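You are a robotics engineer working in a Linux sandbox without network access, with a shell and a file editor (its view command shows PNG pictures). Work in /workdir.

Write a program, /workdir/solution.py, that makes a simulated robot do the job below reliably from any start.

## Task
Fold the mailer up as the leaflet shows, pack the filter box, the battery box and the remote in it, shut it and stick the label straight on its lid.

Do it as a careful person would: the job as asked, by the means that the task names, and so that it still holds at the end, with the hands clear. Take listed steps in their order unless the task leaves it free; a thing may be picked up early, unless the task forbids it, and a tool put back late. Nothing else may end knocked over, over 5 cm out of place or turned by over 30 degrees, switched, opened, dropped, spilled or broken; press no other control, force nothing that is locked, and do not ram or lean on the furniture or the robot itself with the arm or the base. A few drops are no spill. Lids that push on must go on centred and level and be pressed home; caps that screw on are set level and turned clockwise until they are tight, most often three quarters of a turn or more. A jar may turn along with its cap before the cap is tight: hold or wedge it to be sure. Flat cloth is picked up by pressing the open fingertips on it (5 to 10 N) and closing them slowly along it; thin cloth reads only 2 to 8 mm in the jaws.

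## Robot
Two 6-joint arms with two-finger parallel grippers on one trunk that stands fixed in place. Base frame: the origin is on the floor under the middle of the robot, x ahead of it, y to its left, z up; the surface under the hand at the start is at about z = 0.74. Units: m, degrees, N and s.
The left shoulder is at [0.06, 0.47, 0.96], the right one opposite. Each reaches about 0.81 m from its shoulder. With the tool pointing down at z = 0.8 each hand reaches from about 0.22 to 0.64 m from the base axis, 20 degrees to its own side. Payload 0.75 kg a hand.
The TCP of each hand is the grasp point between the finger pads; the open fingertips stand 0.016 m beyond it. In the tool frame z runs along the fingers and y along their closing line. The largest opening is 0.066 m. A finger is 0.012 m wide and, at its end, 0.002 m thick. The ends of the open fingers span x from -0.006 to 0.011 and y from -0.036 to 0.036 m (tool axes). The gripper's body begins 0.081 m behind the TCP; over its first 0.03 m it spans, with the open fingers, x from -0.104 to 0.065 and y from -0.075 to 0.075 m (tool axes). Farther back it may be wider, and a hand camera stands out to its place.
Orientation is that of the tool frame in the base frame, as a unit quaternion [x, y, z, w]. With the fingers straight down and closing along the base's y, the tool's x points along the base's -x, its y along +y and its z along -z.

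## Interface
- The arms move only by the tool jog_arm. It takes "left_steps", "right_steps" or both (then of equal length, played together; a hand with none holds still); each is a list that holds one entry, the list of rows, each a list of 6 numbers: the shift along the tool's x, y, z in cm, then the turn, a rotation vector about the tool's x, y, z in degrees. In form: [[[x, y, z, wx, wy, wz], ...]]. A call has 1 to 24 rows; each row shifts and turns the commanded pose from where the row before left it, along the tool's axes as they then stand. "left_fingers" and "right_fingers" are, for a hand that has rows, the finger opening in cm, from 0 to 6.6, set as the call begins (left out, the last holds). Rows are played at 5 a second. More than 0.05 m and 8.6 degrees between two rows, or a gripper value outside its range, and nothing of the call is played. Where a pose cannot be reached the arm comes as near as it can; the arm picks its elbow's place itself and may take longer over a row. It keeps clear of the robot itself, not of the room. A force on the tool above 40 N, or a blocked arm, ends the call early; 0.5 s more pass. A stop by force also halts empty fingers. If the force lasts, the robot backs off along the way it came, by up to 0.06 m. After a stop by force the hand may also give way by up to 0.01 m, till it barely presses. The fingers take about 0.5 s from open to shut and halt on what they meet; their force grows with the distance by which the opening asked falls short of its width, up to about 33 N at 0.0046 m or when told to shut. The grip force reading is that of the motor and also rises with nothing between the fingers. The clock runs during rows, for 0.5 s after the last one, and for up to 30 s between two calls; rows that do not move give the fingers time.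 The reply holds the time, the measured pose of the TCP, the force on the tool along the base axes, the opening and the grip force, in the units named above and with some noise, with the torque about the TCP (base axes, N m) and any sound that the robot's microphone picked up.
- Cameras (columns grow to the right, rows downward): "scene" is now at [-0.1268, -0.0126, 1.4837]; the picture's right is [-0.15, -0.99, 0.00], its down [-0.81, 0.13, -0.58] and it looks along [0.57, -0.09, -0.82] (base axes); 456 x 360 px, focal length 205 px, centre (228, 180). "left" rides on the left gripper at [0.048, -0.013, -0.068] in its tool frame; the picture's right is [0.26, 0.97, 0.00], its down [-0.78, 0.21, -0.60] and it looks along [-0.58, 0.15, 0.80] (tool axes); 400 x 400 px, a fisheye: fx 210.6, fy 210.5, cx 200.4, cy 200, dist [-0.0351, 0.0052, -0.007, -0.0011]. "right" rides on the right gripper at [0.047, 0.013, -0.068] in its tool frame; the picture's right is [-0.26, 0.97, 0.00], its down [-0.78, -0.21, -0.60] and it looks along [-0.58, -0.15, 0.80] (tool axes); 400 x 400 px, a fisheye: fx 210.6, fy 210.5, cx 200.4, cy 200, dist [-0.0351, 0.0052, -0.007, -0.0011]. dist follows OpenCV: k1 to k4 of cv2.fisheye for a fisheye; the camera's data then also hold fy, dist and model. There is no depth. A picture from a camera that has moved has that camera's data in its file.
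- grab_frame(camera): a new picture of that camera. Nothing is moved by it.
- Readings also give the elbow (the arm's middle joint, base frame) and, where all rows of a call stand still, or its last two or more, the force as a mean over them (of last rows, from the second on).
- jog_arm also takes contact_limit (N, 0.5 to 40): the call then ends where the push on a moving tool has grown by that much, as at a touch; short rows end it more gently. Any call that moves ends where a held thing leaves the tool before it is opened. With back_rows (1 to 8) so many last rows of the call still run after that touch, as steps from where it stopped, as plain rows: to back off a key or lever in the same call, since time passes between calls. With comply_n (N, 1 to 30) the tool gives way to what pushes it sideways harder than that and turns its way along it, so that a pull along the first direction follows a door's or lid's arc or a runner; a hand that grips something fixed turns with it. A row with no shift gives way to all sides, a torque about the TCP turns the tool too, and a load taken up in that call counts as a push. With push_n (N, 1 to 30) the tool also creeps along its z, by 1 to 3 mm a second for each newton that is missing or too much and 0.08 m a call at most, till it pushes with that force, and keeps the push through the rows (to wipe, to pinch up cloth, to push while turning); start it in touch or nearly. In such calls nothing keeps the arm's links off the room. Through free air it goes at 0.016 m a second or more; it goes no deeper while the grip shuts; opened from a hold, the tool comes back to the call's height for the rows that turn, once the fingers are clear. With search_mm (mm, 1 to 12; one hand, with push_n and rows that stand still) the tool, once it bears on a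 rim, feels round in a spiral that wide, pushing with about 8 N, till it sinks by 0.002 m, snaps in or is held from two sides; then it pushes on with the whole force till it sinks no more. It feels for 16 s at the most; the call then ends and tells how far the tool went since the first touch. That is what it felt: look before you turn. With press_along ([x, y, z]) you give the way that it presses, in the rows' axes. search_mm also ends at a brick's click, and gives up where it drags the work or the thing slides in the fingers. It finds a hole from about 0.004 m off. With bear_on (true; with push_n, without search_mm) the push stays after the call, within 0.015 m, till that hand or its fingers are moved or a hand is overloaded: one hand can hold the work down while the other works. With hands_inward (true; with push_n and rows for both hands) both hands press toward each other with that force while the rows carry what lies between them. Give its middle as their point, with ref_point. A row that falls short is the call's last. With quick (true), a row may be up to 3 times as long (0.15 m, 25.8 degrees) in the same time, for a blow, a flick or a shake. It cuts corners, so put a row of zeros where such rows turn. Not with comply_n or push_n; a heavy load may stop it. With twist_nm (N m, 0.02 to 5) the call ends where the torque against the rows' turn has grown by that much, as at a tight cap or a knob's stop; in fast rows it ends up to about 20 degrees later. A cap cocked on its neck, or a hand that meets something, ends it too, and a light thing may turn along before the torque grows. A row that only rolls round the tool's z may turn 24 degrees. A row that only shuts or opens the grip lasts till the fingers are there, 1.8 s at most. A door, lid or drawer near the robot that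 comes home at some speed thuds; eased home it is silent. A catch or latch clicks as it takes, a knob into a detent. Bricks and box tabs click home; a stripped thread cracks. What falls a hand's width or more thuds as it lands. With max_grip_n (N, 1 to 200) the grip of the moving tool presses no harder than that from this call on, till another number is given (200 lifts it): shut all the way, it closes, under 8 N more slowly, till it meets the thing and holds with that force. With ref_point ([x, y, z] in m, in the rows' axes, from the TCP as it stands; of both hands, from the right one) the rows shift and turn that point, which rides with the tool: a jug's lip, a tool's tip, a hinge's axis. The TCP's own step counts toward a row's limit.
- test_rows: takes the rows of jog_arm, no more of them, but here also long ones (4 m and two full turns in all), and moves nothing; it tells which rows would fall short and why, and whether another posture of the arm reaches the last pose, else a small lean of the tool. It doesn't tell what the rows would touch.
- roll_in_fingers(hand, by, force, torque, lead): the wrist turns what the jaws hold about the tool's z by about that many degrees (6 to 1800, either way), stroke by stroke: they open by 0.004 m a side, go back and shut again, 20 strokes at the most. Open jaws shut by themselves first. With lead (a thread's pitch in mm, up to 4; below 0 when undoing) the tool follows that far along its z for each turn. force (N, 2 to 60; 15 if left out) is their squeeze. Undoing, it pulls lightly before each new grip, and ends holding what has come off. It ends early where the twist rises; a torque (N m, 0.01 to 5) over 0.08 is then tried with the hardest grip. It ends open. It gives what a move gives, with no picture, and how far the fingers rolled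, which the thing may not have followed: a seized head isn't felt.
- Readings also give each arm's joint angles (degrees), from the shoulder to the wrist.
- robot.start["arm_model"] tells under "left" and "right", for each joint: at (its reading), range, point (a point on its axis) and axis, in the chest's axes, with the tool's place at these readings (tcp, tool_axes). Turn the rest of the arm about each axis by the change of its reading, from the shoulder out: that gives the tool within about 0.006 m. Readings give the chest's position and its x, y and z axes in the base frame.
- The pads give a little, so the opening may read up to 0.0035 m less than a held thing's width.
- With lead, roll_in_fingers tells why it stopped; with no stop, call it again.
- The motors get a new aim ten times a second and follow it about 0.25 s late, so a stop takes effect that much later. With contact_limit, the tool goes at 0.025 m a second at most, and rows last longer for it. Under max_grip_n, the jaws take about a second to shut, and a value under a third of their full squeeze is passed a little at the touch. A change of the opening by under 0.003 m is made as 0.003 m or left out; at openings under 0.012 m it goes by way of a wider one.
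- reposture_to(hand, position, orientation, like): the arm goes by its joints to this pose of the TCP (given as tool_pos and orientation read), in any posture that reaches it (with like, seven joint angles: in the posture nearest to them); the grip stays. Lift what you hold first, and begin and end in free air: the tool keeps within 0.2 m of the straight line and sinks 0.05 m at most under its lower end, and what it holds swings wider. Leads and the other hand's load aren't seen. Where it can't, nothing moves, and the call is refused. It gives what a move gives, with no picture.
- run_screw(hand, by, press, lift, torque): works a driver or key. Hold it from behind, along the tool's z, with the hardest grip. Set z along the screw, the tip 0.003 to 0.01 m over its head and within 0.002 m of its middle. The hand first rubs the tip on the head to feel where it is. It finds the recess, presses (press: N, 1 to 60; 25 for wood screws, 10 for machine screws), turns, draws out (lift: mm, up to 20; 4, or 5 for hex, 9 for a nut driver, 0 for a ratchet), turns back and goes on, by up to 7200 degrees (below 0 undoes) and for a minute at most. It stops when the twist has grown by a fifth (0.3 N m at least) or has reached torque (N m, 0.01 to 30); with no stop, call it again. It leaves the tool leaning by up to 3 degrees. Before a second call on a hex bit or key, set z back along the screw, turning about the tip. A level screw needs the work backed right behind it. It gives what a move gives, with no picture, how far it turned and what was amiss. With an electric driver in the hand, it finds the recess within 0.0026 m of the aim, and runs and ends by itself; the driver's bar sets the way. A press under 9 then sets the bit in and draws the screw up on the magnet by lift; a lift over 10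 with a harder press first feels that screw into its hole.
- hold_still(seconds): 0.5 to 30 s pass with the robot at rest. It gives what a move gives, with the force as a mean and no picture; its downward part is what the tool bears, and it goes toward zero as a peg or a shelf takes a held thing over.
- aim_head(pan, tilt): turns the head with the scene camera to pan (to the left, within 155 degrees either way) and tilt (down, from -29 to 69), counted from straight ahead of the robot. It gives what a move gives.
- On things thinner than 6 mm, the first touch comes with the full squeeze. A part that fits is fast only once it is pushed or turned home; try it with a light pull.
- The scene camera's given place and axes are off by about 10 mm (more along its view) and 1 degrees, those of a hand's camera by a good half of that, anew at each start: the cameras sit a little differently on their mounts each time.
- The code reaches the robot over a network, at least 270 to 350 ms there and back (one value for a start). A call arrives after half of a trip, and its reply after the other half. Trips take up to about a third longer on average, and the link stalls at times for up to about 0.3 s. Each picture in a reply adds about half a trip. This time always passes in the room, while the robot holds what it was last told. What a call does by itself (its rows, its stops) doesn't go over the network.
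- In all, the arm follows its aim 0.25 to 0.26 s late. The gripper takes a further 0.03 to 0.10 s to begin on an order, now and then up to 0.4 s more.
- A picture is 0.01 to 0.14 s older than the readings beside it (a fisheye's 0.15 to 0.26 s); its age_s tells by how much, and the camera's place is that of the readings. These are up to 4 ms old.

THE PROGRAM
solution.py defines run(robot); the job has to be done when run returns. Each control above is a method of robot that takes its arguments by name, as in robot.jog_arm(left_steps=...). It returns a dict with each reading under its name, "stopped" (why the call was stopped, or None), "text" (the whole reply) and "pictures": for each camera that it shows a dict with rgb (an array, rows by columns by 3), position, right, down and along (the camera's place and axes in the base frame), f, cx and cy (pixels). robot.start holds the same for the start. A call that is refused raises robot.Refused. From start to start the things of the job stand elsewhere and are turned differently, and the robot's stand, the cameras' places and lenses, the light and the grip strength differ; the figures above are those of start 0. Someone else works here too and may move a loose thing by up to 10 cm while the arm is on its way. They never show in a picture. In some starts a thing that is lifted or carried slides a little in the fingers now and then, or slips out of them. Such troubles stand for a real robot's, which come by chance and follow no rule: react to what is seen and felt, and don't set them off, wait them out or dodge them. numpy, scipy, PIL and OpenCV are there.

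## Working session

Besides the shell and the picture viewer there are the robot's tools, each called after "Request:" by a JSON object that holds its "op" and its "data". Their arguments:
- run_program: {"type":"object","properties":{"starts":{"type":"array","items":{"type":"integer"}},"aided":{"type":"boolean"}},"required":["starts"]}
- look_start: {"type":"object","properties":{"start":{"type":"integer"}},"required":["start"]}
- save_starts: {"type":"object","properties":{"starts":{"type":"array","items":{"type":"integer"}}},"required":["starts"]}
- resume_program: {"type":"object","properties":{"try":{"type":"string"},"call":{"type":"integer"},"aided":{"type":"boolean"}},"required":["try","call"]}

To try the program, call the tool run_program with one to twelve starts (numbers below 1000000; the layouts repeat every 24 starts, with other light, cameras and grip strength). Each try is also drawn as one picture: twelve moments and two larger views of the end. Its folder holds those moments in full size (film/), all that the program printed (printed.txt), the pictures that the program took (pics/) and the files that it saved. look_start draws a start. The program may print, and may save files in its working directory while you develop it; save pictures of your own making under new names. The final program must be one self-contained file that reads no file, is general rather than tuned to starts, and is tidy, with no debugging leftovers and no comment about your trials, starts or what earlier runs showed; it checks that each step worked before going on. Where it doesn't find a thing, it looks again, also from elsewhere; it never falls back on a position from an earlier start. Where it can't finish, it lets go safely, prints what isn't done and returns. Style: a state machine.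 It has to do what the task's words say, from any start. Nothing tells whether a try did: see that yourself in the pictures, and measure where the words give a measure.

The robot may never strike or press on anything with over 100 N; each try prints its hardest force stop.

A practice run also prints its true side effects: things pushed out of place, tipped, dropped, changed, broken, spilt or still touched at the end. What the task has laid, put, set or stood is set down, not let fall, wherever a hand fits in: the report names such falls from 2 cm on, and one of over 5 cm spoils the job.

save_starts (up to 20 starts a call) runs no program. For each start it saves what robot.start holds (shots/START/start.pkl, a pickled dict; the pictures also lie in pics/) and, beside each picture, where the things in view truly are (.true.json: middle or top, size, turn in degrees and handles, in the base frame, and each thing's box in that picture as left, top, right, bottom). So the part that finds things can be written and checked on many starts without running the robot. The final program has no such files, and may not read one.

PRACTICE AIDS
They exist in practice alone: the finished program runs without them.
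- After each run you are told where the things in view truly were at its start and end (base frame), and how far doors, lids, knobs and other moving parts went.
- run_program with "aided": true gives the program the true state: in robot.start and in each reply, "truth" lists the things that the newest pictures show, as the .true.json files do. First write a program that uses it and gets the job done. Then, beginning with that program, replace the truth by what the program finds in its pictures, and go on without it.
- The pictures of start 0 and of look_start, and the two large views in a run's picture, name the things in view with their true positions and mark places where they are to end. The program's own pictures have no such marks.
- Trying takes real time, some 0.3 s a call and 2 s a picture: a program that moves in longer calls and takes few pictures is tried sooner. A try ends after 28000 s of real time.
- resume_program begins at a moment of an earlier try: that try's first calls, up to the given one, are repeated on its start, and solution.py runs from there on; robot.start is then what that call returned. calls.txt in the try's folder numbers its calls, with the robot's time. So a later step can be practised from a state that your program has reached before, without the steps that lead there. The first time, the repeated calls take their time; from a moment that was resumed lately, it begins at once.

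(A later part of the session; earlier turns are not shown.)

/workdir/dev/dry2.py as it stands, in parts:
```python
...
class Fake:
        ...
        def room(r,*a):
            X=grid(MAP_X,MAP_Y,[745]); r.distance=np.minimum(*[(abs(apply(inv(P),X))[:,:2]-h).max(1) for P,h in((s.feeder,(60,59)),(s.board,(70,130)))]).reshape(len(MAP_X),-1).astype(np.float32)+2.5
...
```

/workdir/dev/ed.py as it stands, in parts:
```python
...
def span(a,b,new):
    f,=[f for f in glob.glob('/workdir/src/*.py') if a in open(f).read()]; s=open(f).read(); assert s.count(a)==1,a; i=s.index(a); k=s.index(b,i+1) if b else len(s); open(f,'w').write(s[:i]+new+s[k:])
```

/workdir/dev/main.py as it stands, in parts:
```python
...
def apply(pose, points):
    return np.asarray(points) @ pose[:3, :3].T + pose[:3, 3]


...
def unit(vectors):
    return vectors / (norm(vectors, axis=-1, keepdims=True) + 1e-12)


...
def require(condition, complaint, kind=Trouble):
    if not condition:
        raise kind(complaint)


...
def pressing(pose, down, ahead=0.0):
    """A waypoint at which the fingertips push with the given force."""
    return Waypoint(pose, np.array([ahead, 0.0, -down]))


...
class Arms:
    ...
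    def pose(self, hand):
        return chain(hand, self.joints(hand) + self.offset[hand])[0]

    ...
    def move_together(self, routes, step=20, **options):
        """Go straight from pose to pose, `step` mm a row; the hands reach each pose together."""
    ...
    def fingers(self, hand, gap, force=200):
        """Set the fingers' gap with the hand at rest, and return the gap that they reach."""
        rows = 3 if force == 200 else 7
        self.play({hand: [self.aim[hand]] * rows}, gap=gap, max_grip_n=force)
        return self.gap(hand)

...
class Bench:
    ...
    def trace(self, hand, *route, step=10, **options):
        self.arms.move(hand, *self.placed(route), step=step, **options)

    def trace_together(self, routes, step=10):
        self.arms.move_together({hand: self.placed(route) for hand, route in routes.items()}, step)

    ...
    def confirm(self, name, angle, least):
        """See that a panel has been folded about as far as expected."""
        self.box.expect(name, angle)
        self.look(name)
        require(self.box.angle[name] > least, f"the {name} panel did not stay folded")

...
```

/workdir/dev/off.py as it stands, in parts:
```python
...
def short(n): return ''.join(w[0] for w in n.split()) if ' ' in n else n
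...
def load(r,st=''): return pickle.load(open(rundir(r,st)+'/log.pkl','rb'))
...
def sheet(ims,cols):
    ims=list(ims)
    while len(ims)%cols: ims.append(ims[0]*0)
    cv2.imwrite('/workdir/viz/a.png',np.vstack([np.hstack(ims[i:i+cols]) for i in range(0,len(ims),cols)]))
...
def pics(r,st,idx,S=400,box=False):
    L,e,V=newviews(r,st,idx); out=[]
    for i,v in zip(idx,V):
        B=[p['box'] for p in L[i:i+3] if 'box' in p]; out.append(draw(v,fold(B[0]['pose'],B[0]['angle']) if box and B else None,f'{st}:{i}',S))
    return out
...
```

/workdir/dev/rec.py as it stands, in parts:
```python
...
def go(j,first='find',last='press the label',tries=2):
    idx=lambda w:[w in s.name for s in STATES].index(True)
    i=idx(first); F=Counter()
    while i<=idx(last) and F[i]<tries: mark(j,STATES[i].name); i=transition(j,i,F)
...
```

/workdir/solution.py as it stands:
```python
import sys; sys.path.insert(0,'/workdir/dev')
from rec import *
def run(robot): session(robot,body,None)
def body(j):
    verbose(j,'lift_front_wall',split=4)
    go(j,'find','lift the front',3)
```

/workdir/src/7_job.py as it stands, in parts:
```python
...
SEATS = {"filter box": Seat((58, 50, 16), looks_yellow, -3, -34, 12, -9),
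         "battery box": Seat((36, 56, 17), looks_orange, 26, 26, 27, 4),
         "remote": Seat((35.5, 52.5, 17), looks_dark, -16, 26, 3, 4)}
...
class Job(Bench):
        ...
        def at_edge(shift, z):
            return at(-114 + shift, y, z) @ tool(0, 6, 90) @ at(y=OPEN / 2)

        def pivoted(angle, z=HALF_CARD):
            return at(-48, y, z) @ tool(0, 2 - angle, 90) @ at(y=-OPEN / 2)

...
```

```bash
cd /workdir; for s in 4 7 20; do echo S$s; grep -A40 "== lift the front" runs/075_start$s/out.txt | grep -A9 -B2 "right gap" | sed -E 's/\.lift_f:[0-9]+//; s/ g0.0//' | cut -c1-150 ; done; echo S5;  grep -A60 "== square" runs/075_start5/out.txt | sed -E 's/\.lift_f:[0-9]+//; s/ g0.0//' | cut -c1-150 | head -60
```

```text
S4
41   l[-19 17 2] d[ 0.9 0.5 -0.8] F10 r[-81 -69 0] d[-0.1 -0.1 -0.8] g66.0 F15 box(1,2,-1,t0)
43   l[-19 17 2] d[ 1. 0.5 -0.9] F10 r[-82 -69 0] d[-0.7 -0.2 -0.8] g63.8 F13 box(1,2,-1,t0)
   right gap 63.8
45   l[-19 17 2] d[ 1. 0.6 -0.9] F9 r[-82 -69 6] d[-1.6 -0.3 -1.2] g60.6 F24 front=12 box(1,2,-1,t0)
47   l[-19 17 2] d[ 1. 0.6 -0.9] F10 r[-80 -69 13] d[-1.8 -0.2 -1.2] g60.2 F25 front=24 box(1,2,-1,t0)
49   l[-19 17 1] d[ 1.3 0.7 -1. ] F8 r[-77 -69 19] d[-1.3 -0.4 -1.4] g59.6 F28 front=36 box(1,1,-1,t0)
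   ! lift_front_wall stopped in row 5 (right hand): the held thing left the tool; the commanded pose is now the measured one
51   l[-19 18 2] d[ 0.9 1.4 -0.9] F10 r[-66 -73 19] d[0.1 0.2 0.3] g0.0 F3 front=16 box(0,1,-2,t0)
53   l[-19 18 1] d[ 0.8 1.4 -1. ] F10 r[-68 -76 16] d[ 3.4 -6.7 -9.7] g0.0 F25 box(0,1,-2,t0)
55   l[-18 18 1] d[ 1.9 2.1 -1. ] F10 r[-69 -69 28] d[1.4 0. 2.7] g65.8 F12 front=12 box(-2,-1,-3,t0)
57   l[-18 18 1] d[ 1.8 2.2 -1. ] F10 r[-72 -70 41] d[-0.8 -1.1 -2.5] g65.8 F30 box(-2,-1,-3,t0)
59   l[-18 18 1] d[ 1.8 2.2 -1. ] F9 r[-80 -69 63] d[ 0.2 -0.2 -1.9] g65.8 F21 box(-2,-1,-3,t0)
S7
41   l[-18 15 1] d[ 0.2 0.6 -1.5] F8 r[-80 -73 1] d[ 1.4 -1. 0.3] g65.8 F15 box(3,5,1,t0)
43   l[-18 15 1] d[ 0.3 0.6 -1.6] F8 r[-79 -73 1] d[ 1.6 -0.9 0.4] g64.2 F18 box(3,5,1,t0)
   right gap 64.2
45   l[-18 15 1] d[ 0.3 0.7 -1.5] F9 r[-80 -73 7] d[ 0.5 -1. -0.5] g61.1 F23 front=12 box(3,5,1,t0)
47   l[-18 15 1] d[ 0.3 0.7 -1.6] F9 r[-78 -73 13] d[ 0.3 -0.9 -0.9] g60.3 F22 front=24 box(3,5,1,t0)
49   l[-18 15 1] d[ 0.3 0.7 -1.5] F9 r[-75 -73 19] d[-0. -0.8 -1.1] g59.8 F24 front=36 box(3,5,1,t0)
51   l[-17 15 1] d[ 0.7 0.9 -1.5] F8 r[-72 -72 27] d[-0.8 -0.6 1.3] g53.3 F19 front=48 box(2,5,0,t0)
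53   l[-17 15 1] d[ 0.7 0.9 -1.5] F10 r[-71 -72 26] d[-0.5 0. 1.2] g65.8 F16 front=21 box(2,5,0,t0)
55   l[-17 15 1] d[ 0.7 1. -1.5] F10 r[-71 -72 43] d[-0.4 -0.6 -1. ] g66.0 F27 box(2,5,0,t0)
57   l[-17 15 1] d[ 0.7 1. -1.5] F10 r[-81 -72 63] d[-0.7 -0.8 -1.7] g66.0 F18 box(2,5,0,t0)
59   l[-16 13 4] d[ 1.9 -1. 1.4] F7 r[-82 -72 64] d[-1.7 -0.7 -1. ] g66.0 F15 box(2,5,0,t0)
61   l[-18 63 41] d[ 0.2 -0.9 -1.4] F17 r[-83 -72 64] d[-1.9 -0.7 -0.6] g66.0 F13 box(2,5,0,t0)
S20
41   l[-20 18 2] d[ 0.4 -1.1 -0.8] F9 r[-81 -67 0] d[ 0. -0. -0.5] g65.9 F18 box(4,-1,-0,t0)
43   l[-20 18 2] d[ 0.4 -1.1 -0.8] F9 r[-81 -67 0] d[ 0.1 -0. -0.5] g65.1 F19 box(4,-1,-0,t0)
   right gap 65.1
45   l[-20 18 2] d[ 0.5 -1. -0.8] F8 r[-82 -67 6] d[-1.6 -0.1 -0.8] g60.7 F23 front=12 box(3,-1,-0,t0)
47   l[-20 18 2] d[ 0.5 -1. -0.8] F10 r[-80 -67 13] d[-1.3 0. -1.3] g60.3 F22 front=24 box(3,-2,-0,t0)
49   l[-20 18 2] d[ 0.5 -1. -0.8] F8 r[-77 -67 19] d[-1.4 -0.1 -1.4] g59.9 F24 front=36 box(3,-2,-0,t0)
   ! lift_front_wall stopped in row 5 (right hand): the held thing left the tool; the commanded pose is now the measured one
51   l[-21 18 2] d[-0.4 -1. -0.6] F11 r[-68 -72 21] d[0.4 0.2 1.1] g0.0 F12 front=18 box(2,-2,-1,t0)
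53   l[-21 18 2] d[-0.5 -1. -0.6] F11 r[-66 -73 19] d[ 5. -5.8 -6.3] g0.0 F23 box(2,-2,-1,t0)
55   l[-21 18 2] d[-0.1 -0.2 -0.6] F10 r[-68 -66 28] d[2.8 0.7 3.2] g65.9 F10 box(2,-3,-1,t0)
57   l[-21 18 2] d[-0.1 -0.2 -0.6] F9 r[-71 -67 42] d[ 0. -0.5 -2.2] g65.9 F25 box(2,-3,-1,t0)
59   l[-21 19 2] d[-0.2 -0.1 -0.6] F10 r[-81 -67 64] d[-0.8 -0.1 -1.1] g65.9 F19 box(2,-3,-1,t0)
S5
== square the blank call 40 t98
20 square_blank (353,-7,-1) a98 e(4,-6,-1)
23 square_blank (392,-19,4) a97 e(5,-7,-1)
== lift the front wall call 59 t151
26 lift_front_wall/press/approach (391,-19,5) a97 e(4,-7,-0)
28   l[-21 16 1] d[-1. 1.3 -1.1] F7 r[ 20 -219 189] d[-1.8 -1.3 0.4] g65.9 F7 box(5,-7,-0,t0)
31 lift_front_wall/approach (390,-18,5) a95 e(4,-6,-0)
33   l[-20 15 1] d[-1.1 1.5 -1.2] F8 r[-87 -72 2] d[-0.7 -1.1 -0.1] g65.9 F13 box(4,-6,-0,t0)
35   l[-20 15 1] d[-1.1 1.5 -1.2] F8 r[-87 -71 2] d[-0.5 -0.8 -0.2] g65.9 F19 box(4,-6,-0,t0)
37   l[-20 15 1] d[-0.9 1.6 -1.2] F8 r[-81 -69 1] d[-4. 0.8 -0.5] g65.9 F23 box(4,-6,-0,t0)
39   l[-20 15 1] d[-0.9 1.6 -1.2] F8 r[-81 -70 0] d[-0.2 0.9 -0.6] g65.9 F18 box(4,-6,-0,t0)
41   l[-20 15 1] d[-0.8 1.6 -1.2] F8 r[-81 -70 0] d[-0.1 0.9 -0.7] g65.9 F22 box(4,-6,-0,t0)
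43   l[-20 15 1] d[-0.8 1.6 -1.2] F8 r[-81 -70 0] d[-0.2 0.8 -0.5] g65.1 F13 box(3,-6,-0,t0)
   right gap 65.1
45   l[-20 15 1] d[-0.7 1.7 -1.2] F9 r[-81 -70 6] d[-0.7 0.5 -1. ] g62.5 F22 front=13 box(3,-6,-0,t0)
47   l[-20 15 1] d[-0.7 1.7 -1.3] F9 r[-81 -70 12] d[-2. -0.1 -1.5] g60.3 F23 front=24 box(3,-6,-0,t0)
   ! lift_front_wall stopped in row 5 (right hand): the held thing left the tool; the commanded pose is now the measured one
49   l[-20 14 1] d[-0.6 0.9 -1.2] F13 r[-70 -75 13] d[0. 0.2 0.1] g0.0 F3 front=9 box(2,-7,-1,t0)
51   l[-20 14 1] d[-0.4 0.9 -1.2] F12 r[-72 -78 11] d[ 4.3 -6.7 -9. ] g0.0 F18 box(2,-7,-1,t0)
53   l[-20 14 1] d[-0.5 0.9 -1.2] F12 r[-67 -76 19] d[ 4.5 -5.2 -6.1] g0.0 F23 box(2,-7,-1,t0)
55   l[-19 14 1] d[-0.2 1. -1.3] F12 r[-70 -70 27] d[0.5 0.8 1.8] g65.9 F6 box(2,-7,-1,t0)
57   l[-19 14 1] d[-0.2 1. -1.3] F11 r[-72 -71 43] d[-1.2 -0.3 -1. ] g65.9 F25 box(2,-7,-1,t0)
59   l[-19 14 1] d[-0.2 0.9 -1.3] F12 r[-81 -71 62] d[ 0.1 -0.6 -2.4] g65.9 F17 box(2,-7,-1,t0)
61   l[-20 13 2] d[-1.3 -0.4 -0.9] F8 r[-81 -72 63] d[-0.3 -1.1 -1.6] g65.9 F16 box(2,-7,-1,t0)
63   l[-19 63 41] d[ 0.5 0.5 -1.6] F17 r[-81 -72 63] d[-0.4 -1. -1.1] g65.9 F12 box(2,-7,-1,t0)
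66 lift_front_wall/confirm (393,-17,5) a96 e(5,-6,-1) front=8
66 lift_front_wall/confirm (393,-17,5) a96 e(5,-6,-1)
Trying to lift the front wall: the front panel did not stay folded.
69  (393,-19,5) a97 e(5,-8,-1)
69  (393,-19,5) a97 e(5,-8,-1)
== lift the front wall call 139 t272
72 lift_front_wall/press/approach (393,-18,5) a98 e(5,-7,-1)
74   l[-21 14 1] d[-1.1 0. -1.2] F8 r[ 10 -216 184] d[-0.5 -0.4 -4.3] g65.9 F5 box(5,-7,-1,t0)
77 lift_front_wall/approach (393,-17,5) a95 e(5,-6,-1)
79   l[-20 12 1] d[-1. 0.1 -1.3] F7 r[-87 -72 2] d[-1. -0.4 -0.1] g65.9 F14 box(5,-6,-1,t0)
81   l[-20 12 1] d[-1. 0.1 -1.3] F9 r[-87 -72 2] d[-0.9 -0.4 -0.1] g65.9 F20 box(5,-6,-1,t0)
83   l[-20 12 1] d[-1. 0.1 -1.3] F8 r[-80 -70 2] d[-3.4 1.6 -0.4] g65.9 F21 box(5,-6,-1,t0)
85   l[-21 12 1] d[-1. 0.1 -1.3] F9 r[-81 -70 0] d[-0.6 1.2 -0.8] g65.9 F14 box(5,-6,-1,t0)
87   l[-21 12 1] d[-0.9 0.1 -1.3] F8 r[-81 -70 -1] d[-0.4 1.2 -0.9] g65.9 F17 box(5,-6,-1,t0)
89   l[-21 12 1] d[-0.8 0.1 -1.3] F8 r[-84 -71 0] d[-2.6 0.7 -0.6] g59.9 F11 box(5,-6,-1,t0)
   right gap 59.9
91   l[-21 13 1] d[-0.7 0.2 -1.3] F10 r[-83 -71 6] d[-2.4 0.6 -1.5] g59.6 F23 front=20 box(5,-6,-1,t0)
93   l[-21 13 1] d[-0.7 0.2 -1.3] F10 r[-81 -71 12] d[-2.4 0.3 -1.9] g59.6 F23 front=32 box(5,-6,-1,t0)
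95   l[-20 13 1] d[-0. 0.8 -1.3] F9 r[-78 -71 21] d[-2.4 0. 1.2] g52.5 F27 front=45 box(3,-7,-2,t0)
97   l[-19 14 1] d[ 1.2 1.7 -1. ] F9 r[-72 -71 29] d[-1.2 0.5 4.1] g46.2 F33 front=58 box(2,-8,-2,t0)
99   l[-18 14 1] d[ 1.3 1.8 -1.1] F10 r[-70 -70 26] d[1. 1.9 1. ] g65.9 F6 front=27 box(2,-8,-2,t0)
101   l[-19 14 1] d[ 1.2 1.8 -1. ] F10 r[-72 -71 41] d[-0.7 0.9 -3.1] g65.9 F24 box(2,-8,-2,t0)
103   l[-19 14 1] d[ 1.2 1.8 -1. ] F10 r[-81 -71 63] d[-0.8 0.2 -2. ] g65.9 F18 box(2,-8,-2,t0)
105   l[-21 11 3] d[-0.6 -1.4 0.3] F7 r[-82 -71 63] d[-0.8 -0.1 -1.5] g65.9 F14 box(2,-8,-2,t0)
107   l[-20 62 40] d[-0.3 -0.1 -2.7] F17 r[-82 -71 64] d[-1. -0.1 -1. ] g65.9 F13 box(2,-8,-2,t0)
110 lift_front_wall/confirm (396,-16,6) a97 e(5,-7,-1) front=27
110 lift_front_wall/confirm (396,-16,6) a97 e(5,-7,-1)
== end call 207 t366
```

```bash
cd /workdir; dev/ed <<'E'
span('''        self.trace(RIGHT, at_edge(-5, -HALF_CARD), pressing''','''        self.trace(LEFT, self.aim(LEFT), at(0, 50, 40)''','''        for top in (21, 30):
            self.trace(RIGHT, at_edge(-5, -HALF_CARD), pressing(at_edge(-5, -HALF_CARD), 2),
                       pressing(at_edge(4, -HALF_CARD), 2, 4), step=2)
            pushed = (inv(self.box.pose) @ self.arms.pose(RIGHT) - at_edge(0, 0))[0, 3]
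            self.box.pose = self.box.pose @ at(pushed)
            self.trace(RIGHT, pressing(pivoted(0), 3, 2), pressing(pivoted(0), 22, 4))
            require(self.arms.fingers(RIGHT, 0, force=15) > 45, "the fingers missed the front edge")
            self.trace(RIGHT, *[pressing(pivoted(angle), 22, 5) for angle in range(3, top + 1, 3)])
            self.trace(RIGHT, pivoted(top), pivoted(top, 15), at_edge(-8, 25), at_edge(-5, 6),
                       gap=OPEN, max_grip_n=200)
        self.trace(RIGHT, pivoted(10, 60))
''')
sub('''"""Crack the front crease: one fingertip stands on the base, the other lifts the edge."""''','''"""Crack the front crease: one fingertip stands on the base, the other lifts the edge.

        The first lift leaves the edge high enough for a deeper hold in the second.
        """''')
E
sed -n '/def lift_front_wall/,/def fold_front_wall/p' src/7_job.py | tail -22
dev/py <<'E'
sheet(pics(74,3,[18,19,20,21,22,23],450,True),3)
E
grep -h -A2 "== square" runs/074_start*/out.txt | grep square_blank | awk '{printf "%s %s", $3, (NR%2?"-> ":"\n")}'
```

```text
        def pivoted(angle, z=HALF_CARD):
            return at(-48, y, z) @ tool(0, 2 - angle, 90) @ at(y=-OPEN / 2)

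        self.press(LEFT, at(-20, y + 85, 2.5) @ tool(-90, 45, -90), 12)
        self.approach(RIGHT, at_edge(-5, 6), 30, OPEN)
        for top in (21, 30):
            self.trace(RIGHT, at_edge(-5, -HALF_CARD), pressing(at_edge(-5, -HALF_CARD), 2),
                       pressing(at_edge(4, -HALF_CARD), 2, 4), step=2)
            pushed = (inv(self.box.pose) @ self.arms.pose(RIGHT) - at_edge(0, 0))[0, 3]
            self.box.pose = self.box.pose @ at(pushed)
            self.trace(RIGHT, pressing(pivoted(0), 3, 2), pressing(pivoted(0), 22, 4))
            require(self.arms.fingers(RIGHT, 0, force=15) > 45, "the fingers missed the front edge")
            self.trace(RIGHT, *[pressing(pivoted(angle), 22, 5) for angle in range(3, top + 1, 3)])
            self.trace(RIGHT, pivoted(top), pivoted(top, 15), at_edge(-8, 25), at_edge(-5, 6),
                       gap=OPEN, max_grip_n=200)
        self.trace(RIGHT, pivoted(10, 60))
        self.trace(LEFT, self.aim(LEFT), at(0, 50, 40) @ self.aim(LEFT))
        self.confirm("front", 18, 12)
        for hand in HANDS:
            self.withdraw(hand)

    def fold_front_wall(self):
(335,-57,1) -> (391,-24,-1) 
(347,41,-32) -> (392,-10,-6) 
(335,25,-3) -> (389,-15,1) 
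(389,-73,-37) -> (399,-25,-5) 
(327,-71,-5) -> (394,-25,1) 
(360,-10,2) -> (396,-18,1) 
(340,-49,-23) -> (393,-24,-4) 
(319,-22,34) -> (360,-23,20) 
(360,-23,20) -> (372,-21,14) 
(372,-22,14) -> (379,-21,11) 
(357,-17,27) -> (396,-20,4) 
(385,-144,7) -> stopped 
(432,-141,-6) -> stopped 
(433,-132,-8) -> stopped 
(354,-6,-1) -> (389,-19,4) 
stopped -> stopped 
stopped -> (325,0,29) 
(393,-18,4) -> (297,-19,-35) 
(384,-31,-8) -> 
```

View /workdir/viz/a.png

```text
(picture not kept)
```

```bash
cd /workdir; dev/ed <<'E'
span('''        self.trace_together({hand: [touch[hand], pressing(touch[hand], 6)] for''','''        self.box.pose = goal
''','''        self.trace_together({hand: [touch[hand], pressing(touch[hand], 10)] for hand in HANDS}, step=4)
        way = self.room.way(self.box.pose, goal, {})
        pull = {hand: 5 * unit(((goal - self.box.pose) @ touch[hand])[:3, 3]) for hand in HANDS}
        self.arms.move_together({hand: [Waypoint(place @ touch[hand], pull[hand] - (0, 0, 10))
                                        for place in way] for hand in HANDS}, step=5)
''')
E
sed -n '/pressing(touch\[hand\], 10)/,/self.look()/p' src/7_job.py
dev/py <<'E'
for st in (3,9,23,7,11,15,19,20,22):
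    L=load(74,st)
    for tag in ('shut_lid/approach','shut_lid/confirm'):
        i=[i for i,p in enumerate(L) if p['tag'].startswith(tag)][2]; T=L[i]['truth']; m=T['mailer']
        P=at(*(1000*np.array(m['centre'])))@rz(m['yaw']+90)
        print(st,i,[tuple(apply(inv(P),1000*np.array(T[n]['centre']))[:2].round().astype(int).tolist())+(round((T[n]['yaw']-m['yaw']+45)%90-45),) for n in SEATS],{short(n):round(T['mailer '+TRUE[n]]['now']) for n in ('lid','tuck','left wing','right wing','left outer','left top','left inner','front','back')},round(1000*m['centre'][1]))
sheet(pics(74,9,[235,236,238,239],400)+pics(74,23,[208,209,211,212],400),4)
E
```

```text
        self.trace_together({hand: [touch[hand], pressing(touch[hand], 10)] for hand in HANDS}, step=4)
        way = self.room.way(self.box.pose, goal, {})
        pull = {hand: 5 * unit(((goal - self.box.pose) @ touch[hand])[:3, 3]) for hand in HANDS}
        self.arms.move_together({hand: [Waypoint(place @ touch[hand], pull[hand] - (0, 0, 10))
                                        for place in way] for hand in HANDS}, step=5)
        self.box.pose = goal
        self.trace_together({hand: [touch[hand]] + above[hand] for hand in HANDS})
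        for hand in HANDS:
            self.way_out[hand] = 0
            self.watch(hand)
        self.look()
3 227 [(-6, -39, -1), (23, 29, 1), (-17, 29, 0)] {'lid': -1, 'tuck': 59, 'lw': 92, 'rw': 104, 'lo': 90, 'lt': 82, 'li': 97, 'front': 90, 'back': 90} -1
3 230 [(-5, -34, -1), (25, 28, 1), (-17, 30, 0)] {'lid': 83, 'tuck': 96, 'lw': 92, 'rw': 103, 'lo': 90, 'lt': 91, 'li': 88, 'front': 90, 'back': 91} 0
9 236 [(-2, -40, -1), (26, 26, 0), (-16, 25, 0)] {'lid': 0, 'tuck': 57, 'lw': 91, 'rw': 104, 'lo': 90, 'lt': 91, 'li': 89, 'front': 90, 'back': 90} 1
9 239 [(-1, -35, 0), (25, 28, 1), (-17, 26, 1)] {'lid': 82, 'tuck': 97, 'lw': 91, 'rw': 103, 'lo': 90, 'lt': 95, 'li': 84, 'front': 90, 'back': 91} 13
23 209 [(-4, -39, -2), (26, 28, 0), (-13, 27, -1)] {'lid': 0, 'tuck': 58, 'lw': 94, 'rw': 104, 'lo': 90, 'lt': 95, 'li': 84, 'front': 90, 'back': 90} 1
23 212 [(-3, -37, -1), (26, 28, 0), (-13, 27, -1)] {'lid': 83, 'tuck': 96, 'lw': 94, 'rw': 103, 'lo': 90, 'lt': 95, 'li': 84, 'front': 90, 'back': 91} 14
7 200 [(-2, -38, -3), (26, 27, 0), (-15, 27, 0)] {'lid': -1, 'tuck': 60, 'lw': 94, 'rw': 104, 'lo': 90, 'lt': 94, 'li': 86, 'front': 90, 'back': 90} -4
7 203 [(-2, -38, -2), (26, 29, 1), (-15, 29, 1)] {'lid': 91, 'tuck': 88, 'lw': 94, 'rw': 103, 'lo': 90, 'lt': 95, 'li': 85, 'front': 89, 'back': 91} 4
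11 212 [(-4, -36, -2), (28, 29, 1), (-11, 30, -1)] {'lid': 0, 'tuck': 59, 'lw': 91, 'rw': 104, 'lo': 90, 'lt': 86, 'li': 94, 'front': 90, 'back': 90} 4
11 215 [(-3, -36, -2), (28, 29, 1), (-11, 30, 0)] {'lid': 92, 'tuck': 88, 'lw': 91, 'rw': 103, 'lo': 90, 'lt': 90, 'li': 89, 'front': 89, 'back': 91} 11
15 200 [(-5, -38, -1), (26, 27, 0), (-16, 27, 0)] {'lid': -1, 'tuck': 58, 'lw': 92, 'rw': 104, 'lo': 90, 'lt': 87, 'li': 92, 'front': 90, 'back': 90} 0
15 203 [(-5, -38, -1), (26, 27, 0), (-16, 28, 0)] {'lid': 92, 'tuck': 88, 'lw': 92, 'rw': 103, 'lo': 90, 'lt': 92, 'li': 87, 'front': 89, 'back': 91} 7
19 200 [(-4, -37, -3), (27, 28, 0), (-15, 30, -1)] {'lid': 0, 'tuck': 58, 'lw': 92, 'rw': 104, 'lo': 90, 'lt': 81, 'li': 98, 'front': 90, 'back': 90} 10
19 203 [(-3, -37, -3), (27, 28, 0), (-14, 30, -1)] {'lid': 92, 'tuck': 88, 'lw': 92, 'rw': 103, 'lo': 90, 'lt': 92, 'li': 88, 'front': 89, 'back': 91} 11
20 209 [(-3, -36, 0), (27, 26, 1), (-17, 28, 0)] {'lid': 0, 'tuck': 59, 'lw': 93, 'rw': 104, 'lo': 90, 'lt': 80, 'li': 99, 'front': 90, 'back': 90} 4
20 212 [(-3, -36, 0), (26, 26, 1), (-17, 28, 0)] {'lid': 91, 'tuck': 88, 'lw': 93, 'rw': 103, 'lo': 90, 'lt': 80, 'li': 99, 'front': 89, 'back': 91} 5
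22 200 [(-4, -40, 0), (24, 27, 2), (-15, 25, 1)] {'lid': 0, 'tuck': 59, 'lw': 93, 'rw': 104, 'lo': 90, 'lt': 79, 'li': 100, 'front': 90, 'back': 90} 6
22 203 [(-3, -35, 0), (25, 28, 1), (-15, 27, 1)] {'lid': 84, 'tuck': 95, 'lw': 93, 'rw': 103, 'lo': 90, 'lt': 79, 'li': 100, 'front': 90, 'back': 91} 4
```

View /workdir/viz/a.png

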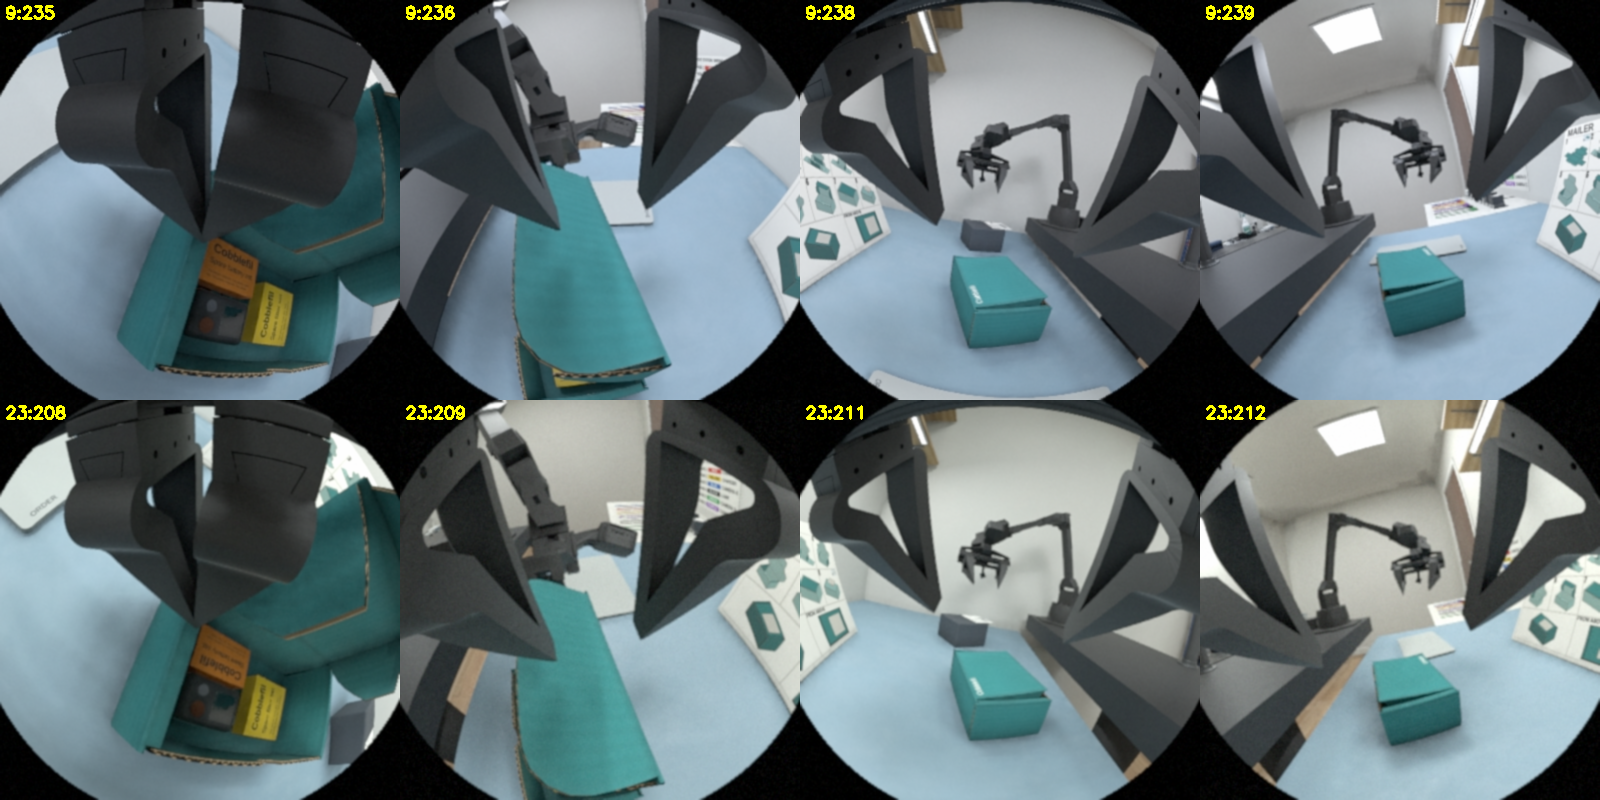

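```bash
cd /workdir; dev/ed <<'E'
sub('looks_yellow, -3, -34, 12, -9)','looks_yellow, -3, 34, 12, 9)')
sub('looks_orange, 26, 26, 27, 4)','looks_orange, 26, -26, 27, -4)')
sub('looks_dark, -16, 26, 3, 4)','looks_dark, -16, -26, 3, -4)')
sub('thing.size[1] + 7, GENTLE','thing.size[1] + 6.5, GENTLE')
sub('self.confirm("lid", 90, 84)','self.confirm("lid", 90, 86)')
E
dev/mr <<'E'
go(j,tries=3)
E
cp -r src keep/src_076; timeout 500 python dev/dry2.py '[0,6,8]' 2>&1 | tail -30 | cut -c1-200
```

```text
fold_front_wall:1362/press:1171 l-table -2 rail @8 [0, 6, 8]
fold_tuck:1583/sweep:1228/approach:1119 r-elbow -1  @0 [0, 6]
fold_tuck:1583/sweep:1228/approach:1122 r-elbow -2  @0 [0, 6]
peel_label:1643 r-feeder 4 f+ @0 [0, 6, 8]
fold_front_wall:1371/withdraw:1128 l-table 2 rail @8 [6, 8]
fold_back_wall:1391 l-turned -5 [  22.   12.  116. -117.  -65.  168.] @8 [6, 8]
fold_back_wall:1397 l-turned -4 [  22.   18.  110. -120.  -67.  168.] @6 [6, 8]
fold_back_wall:1399 l-turned -8 [  37.   52.   78. -106.  -51.  168.] @8 [6, 8]
fold_back_wall:1400/pinch:1166/fingers:386 l-turned -8 [  37.   52.   78. -106.  -51.  168.] @8 [6, 8]
fold_back_wall:1401 l-turned -7 [  38.   52.   79. -107.  -48.  168.] @8 [6, 8]
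raise_side:1445 l-sing 0  @8 [8]
raise_side:1448/withdraw:1128 l-sing 0  @8 [8]
pack:1568 l-elbow -2  @8 [8]
pack:1573 l-elbow -2  @8 [8]
```

Request:
{"op": "run_program", "data": {"starts": [24,25,26,30,32,34,36,37,38,41,42,45], "aided": true}}

```text
start 24: the program ran to its end; ended at 1481 s after 681 calls; force stops 0; side effects: none; picture: runs/076_start24/film.png
truly, at the start (base frame, m): mailer middle [0.353, 0.045, 0.741], turned -59.0 degrees; filter box middle [0.408, 0.331, 0.756], turned -89.0 degrees; mailer inside top [0.357, 0.047, 0.743], turned -59.0 degrees; battery box middle [0.488, 0.332, 0.756], turned -82.0 degrees; remote middle [0.331, 0.33, 0.756], turned -95.0 degrees; label middle [0.371, -0.388, 0.815], turned -54.0 degrees; mailer right front ear middle [0.339, -0.09, 0.741], turned to -0.0 degrees (shut 90.0, open 0.0); mailer right outer wall middle [0.415, -0.058, 0.741], turned to -0.0 degrees (shut 90.0, open 0.0); mailer front wall middle [0.283, 0.002, 0.741], turned to 0.0 degrees (shut 90.0, open 0.0); mailer right wall top middle [0.433, -0.088, 0.741], turned to -0.0 degrees (shut 90.0, open 0.0); mailer right inner wall middle [0.451, -0.117, 0.741], turned to -0.0 degrees (shut 90.0, open 0.0); mailer right back ear middle [0.479, -0.006, 0.741], turned to 0.0 degrees (shut 90.0, open 0.0); mailer back wall middle [0.425, 0.087, 0.741], turned to -0.0 degrees (shut 90.0, open 0.0); mailer left back ear middle [0.368, 0.179, 0.741], turned to 0.0 degrees (shut 90.0, open 0.0); mailer left wall top middle [0.274, 0.177, 0.741], turned to -0.0 degrees (shut 90.0, open 0.0); mailer left inner wall middle [0.256, 0.206, 0.741], turned to -0.0 degrees (shut 90.0, open 0.0)
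truly, at the end (base frame, m): label middle [0.371, 0.0, 0.804], turned -75.0 degrees; mailer right wall top middle [0.389, -0.07, 0.805], turned to 79.9 degrees (shut 90.0, open 0.0); mailer left wall top middle [0.348, 0.095, 0.804], turned to 94.7 degrees (shut 90.0, open 0.0); label feeder middle [0.413, -0.358, 0.777], turned -55.0 degrees; mailer right outer wall middle [0.39, -0.074, 0.773], turned to 89.6 degrees (shut 90.0, open 0.0); order board middle [0.403, 0.331, 0.744], turned -89.0 degrees; mailer right inner wall middle [0.388, -0.067, 0.775], turned to 99.3 degrees (shut 90.0, open 0.0); mailer left outer wall middle [0.347, 0.098, 0.773], turned to 89.6 degrees (shut 90.0, open 0.0); mailer left lid wing middle [0.352, 0.087, 0.779], turned to 92.0 degrees (shut 90.0, open 0.0); mailer left inner wall middle [0.349, 0.091, 0.773], turned to 84.6 degrees (shut 90.0, open 0.0); mailer lid middle [0.369, 0.012, 0.802], turned to 91.5 degrees (shut 90.0, open 0.0); mailer back wall middle [0.418, 0.025, 0.773], turned to 91.2 degrees (shut 90.0, open 0.0); mailer front wall middle [0.318, 0.0, 0.773], turned to 89.2 degrees (shut 90.0, open 0.0); mailer leaflet middle [0.78, -0.075, 0.873], turned -87.0 degrees
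truly, parts that move: mailer right front ear turns from 90 (shut) to 0 (open) degrees: -0 at the start, -10 to 172 on the way, 89.5 at the end; mailer right outer wall turns from 90 (shut) to 0 (open) degrees: -0 at the start, -0 to 90.7 on the way, 89.6 at the end; mailer front wall turns from 90 (shut) to 0 (open) degrees: 0 at the start, 0 to 139.8 on the way, 89.2 at the end; mailer right wall top turns from 90 (shut) to 0 (open) degrees: -0 at the start, -0 to 98.7 on the way, 79.9 at the end; mailer right inner wall turns from 90 (shut) to 0 (open) degrees: -0 at the start, -0 to 109.7 on the way, 99.3 at the end; mailer right back ear turns from 90 (shut) to 0 (open) degrees: 0 at the start, -1.3 to 172 on the way, 89.5 at the end; mailer back wall turns from 90 (shut) to 0 (open) degrees: -0 at the start, -0 to 138.9 on the way, 91.2 at the end; mailer left back ear turns from 90 (shut) to 0 (open) degrees: 0 at the start, -24.4 to 172 on the way, 89.5 at the end

start 25: the program ran to its end; ended at 1482 s after 685 calls; force stops 0; side effects: none; picture: runs/076_start25/film.png
truly, at the start (base frame, m): mailer middle [0.331, -0.032, 0.741], turned -65.0 degrees; filter box middle [0.373, 0.343, 0.756], turned -130.0 degrees; mailer inside top [0.334, -0.03, 0.743], turned -65.0 degrees; battery box middle [0.433, 0.291, 0.756], turned -124.0 degrees; remote middle [0.314, 0.393, 0.756], turned -137.0 degrees; label middle [0.379, -0.392, 0.815], turned -63.0 degrees; mailer back wall middle [0.406, 0.004, 0.741], turned to -0.0 degrees (shut 90.0, open 0.0); order board middle [0.369, 0.346, 0.744], turned -131.0 degrees; mailer right outer wall middle [0.382, -0.14, 0.741], turned to -0.0 degrees (shut 90.0, open 0.0); mailer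 front wall middle [0.256, -0.067, 0.741], turned to 0.0 degrees (shut 90.0, open 0.0); mailer right back ear middle [0.45, -0.094, 0.741], turned to 0.0 degrees (shut 90.0, open 0.0); mailer right front ear middle [0.303, -0.164, 0.741], turned to -0.0 degrees (shut 90.0, open 0.0); mailer right wall top middle [0.397, -0.172, 0.741], turned to -0.0 degrees (shut 90.0, open 0.0); mailer left outer wall middle [0.28, 0.077, 0.741], turned to -0.0 degrees (shut 90.0, open 0.0); mailer left back ear middle [0.359, 0.1, 0.741], turned to 0.0 degrees (shut 90.0, open 0.0); mailer lid middle [0.48, 0.038, 0.741], turned to -0.0 degrees (shut 90.0, open 0.0)
truly, at the end (base frame, m): label middle [0.375, -0.005, 0.804], turned -75.0 degrees; mailer right wall top middle [0.395, -0.075, 0.805], turned to 79.7 degrees (shut 90.0, open 0.0); mailer left wall top middle [0.349, 0.089, 0.804], turned to 93.9 degrees (shut 90.0, open 0.0); mailer right outer wall middle [0.396, -0.079, 0.773], turned to 89.7 degrees (shut 90.0, open 0.0); mailer right inner wall middle [0.394, -0.072, 0.775], turned to 99.5 degrees (shut 90.0, open 0.0); label feeder middle [0.422, -0.369, 0.777], turned -63.0 degrees; mailer left outer wall middle [0.348, 0.092, 0.773], turned to 89.6 degrees (shut 90.0, open 0.0); order board middle [0.369, 0.346, 0.744], turned -131.0 degrees; mailer left inner wall middle [0.35, 0.085, 0.773], turned to 85.5 degrees (shut 90.0, open 0.0); mailer lid middle [0.372, 0.007, 0.802], turned to 91.5 degrees (shut 90.0, open 0.0); mailer back wall middle [0.421, 0.02, 0.773], turned to 91.1 degrees (shut 90.0, open 0.0); mailer front wall middle [0.322, -0.007, 0.773], turned to 89.2 degrees (shut 90.0, open 0.0); mailer leaflet middle [0.783, -0.03, 0.873], turned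 -96.0 degrees
truly, parts that move: mailer back wall turns from 90 (shut) to 0 (open) degrees: -0 at the start, -0 to 140.9 on the way, 91.1 at the end; mailer right outer wall turns from 90 (shut) to 0 (open) degrees: -0 at the start, -0 to 90.7 on the way, 89.7 at the end; mailer front wall turns from 90 (shut) to 0 (open) degrees: 0 at the start, 0 to 140.8 on the way, 89.2 at the end; mailer right back ear turns from 90 (shut) to 0 (open) degrees: 0 at the start, -1.3 to 172 on the way, 89.7 at the end; mailer right front ear turns from 90 (shut) to 0 (open) degrees: -0 at the start, -12.2 to 172 on the way, 89.7 at the end; mailer right wall top turns from 90 (shut) to 0 (open) degrees: -0 at the start, -0 to 98.9 on the way, 79.7 at the end; mailer left outer wall turns from 90 (shut) to 0 (open) degrees: -0 at the start, -0 to 90.7 on the way, 89.6 at the end; mailer left back ear turns from 90 (shut) to 0 (open) degrees: 0 at the start, -23.3 to 172 on the way, 89.5 at the end

start 26: the program ran to its end; ended at 1481 s after 670 calls; force stops 0; side effects: none; picture: runs/076_start26/film.png
truly, at the start (base frame, m): mailer middle [0.347, 0.01, 0.741], turned -69.0 degrees; filter box middle [0.444, 0.344, 0.756], turned 108.0 degrees; mailer inside top [0.351, 0.011, 0.743], turned -69.0 degrees; battery box middle [0.368, 0.319, 0.756], turned 115.0 degrees; remote middle [0.518, 0.367, 0.756], turned 102.0 degrees; label middle [0.389, -0.322, 0.815], turned -76.0 degrees; mailer right outer wall middle [0.39, -0.102, 0.741], turned to -0.0 degrees (shut 90.0, open 0.0); mailer front wall middle [0.27, -0.02, 0.741], turned to 0.0 degrees (shut 90.0, open 0.0); mailer right front ear middle [0.309, -0.12, 0.741], turned to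 -0.0 degrees (shut 90.0, open 0.0); order board middle [0.449, 0.345, 0.744], turned 108.0 degrees; mailer back wall middle [0.425, 0.04, 0.741], turned to -0.0 degrees (shut 90.0, open 0.0); mailer right wall top middle [0.402, -0.135, 0.741], turned to -0.0 degrees (shut 90.0, open 0.0); mailer right back ear middle [0.462, -0.061, 0.741], turned to 0.0 degrees (shut 90.0, open 0.0); mailer left inner wall middle [0.28, 0.186, 0.741], turned to -0.0 degrees (shut 90.0, open 0.0); mailer right inner wall middle [0.415, -0.166, 0.741], turned to -0.0 degrees (shut 90.0, open 0.0); mailer left back ear middle [0.385, 0.139, 0.741], turned to 0.0 degrees (shut 90.0, open 0.0)
truly, at the end (base frame, m): label middle [0.363, -0.003, 0.804], turned -71.0 degrees; mailer right wall top middle [0.384, -0.069, 0.805], turned to 80.3 degrees (shut 90.0, open 0.0); label feeder middle [0.436, -0.311, 0.777], turned -76.0 degrees; mailer left wall top middle [0.334, 0.094, 0.804], turned to 94.7 degrees (shut 90.0, open 0.0); mailer right outer wall middle [0.385, -0.072, 0.773], turned to 89.6 degrees (shut 90.0, open 0.0); mailer right inner wall middle [0.383, -0.066, 0.775], turned to 98.9 degrees (shut 90.0, open 0.0); mailer left outer wall middle [0.333, 0.097, 0.773], turned to 89.6 degrees (shut 90.0, open 0.0); mailer left lid wing middle [0.338, 0.085, 0.779], turned to 92.0 degrees (shut 90.0, open 0.0); mailer left inner wall middle [0.335, 0.09, 0.773], turned to 84.6 degrees (shut 90.0, open 0.0); order board middle [0.449, 0.346, 0.744], turned 108.0 degrees; mailer lid middle [0.359, 0.012, 0.802], turned to 91.5 degrees (shut 90.0, open 0.0); mailer back wall middle [0.408, 0.027, 0.773], turned to 91.1 degrees (shut 90.0, open 0.0); mailer front wall middle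 [0.309, -0.003, 0.773], turned to 89.2 degrees (shut 90.0, open 0.0)
truly, parts that move: mailer right outer wall turns from 90 (shut) to 0 (open) degrees: -0 at the start, -0 to 90.7 on the way, 89.6 at the end; mailer front wall turns from 90 (shut) to 0 (open) degrees: 0 at the start, 0 to 137.8 on the way, 89.2 at the end; mailer right front ear turns from 90 (shut) to 0 (open) degrees: -0 at the start, -6 to 172 on the way, 89.6 at the end; mailer back wall turns from 90 (shut) to 0 (open) degrees: -0 at the start, -0 to 139.1 on the way, 91.1 at the end; mailer right wall top turns from 90 (shut) to 0 (open) degrees: -0 at the start, -0 to 99 on the way, 80.3 at the end; mailer right back ear turns from 90 (shut) to 0 (open) degrees: 0 at the start, -1.2 to 172 on the way, 89.6 at the end; mailer left inner wall turns from 90 (shut) to 0 (open) degrees: -0 at the start, -0 to 110.6 on the way, 84.6 at the end; mailer right inner wall turns from 90 (shut) to 0 (open) degrees: -0 at the start, -0 to 109.2 on the way, 98.9 at the end

start 30: the program ran to its end; ended at 1608 s after 721 calls; force stops 1, the hardest at 40 N; side effects: none; picture: runs/076_start30/film.png
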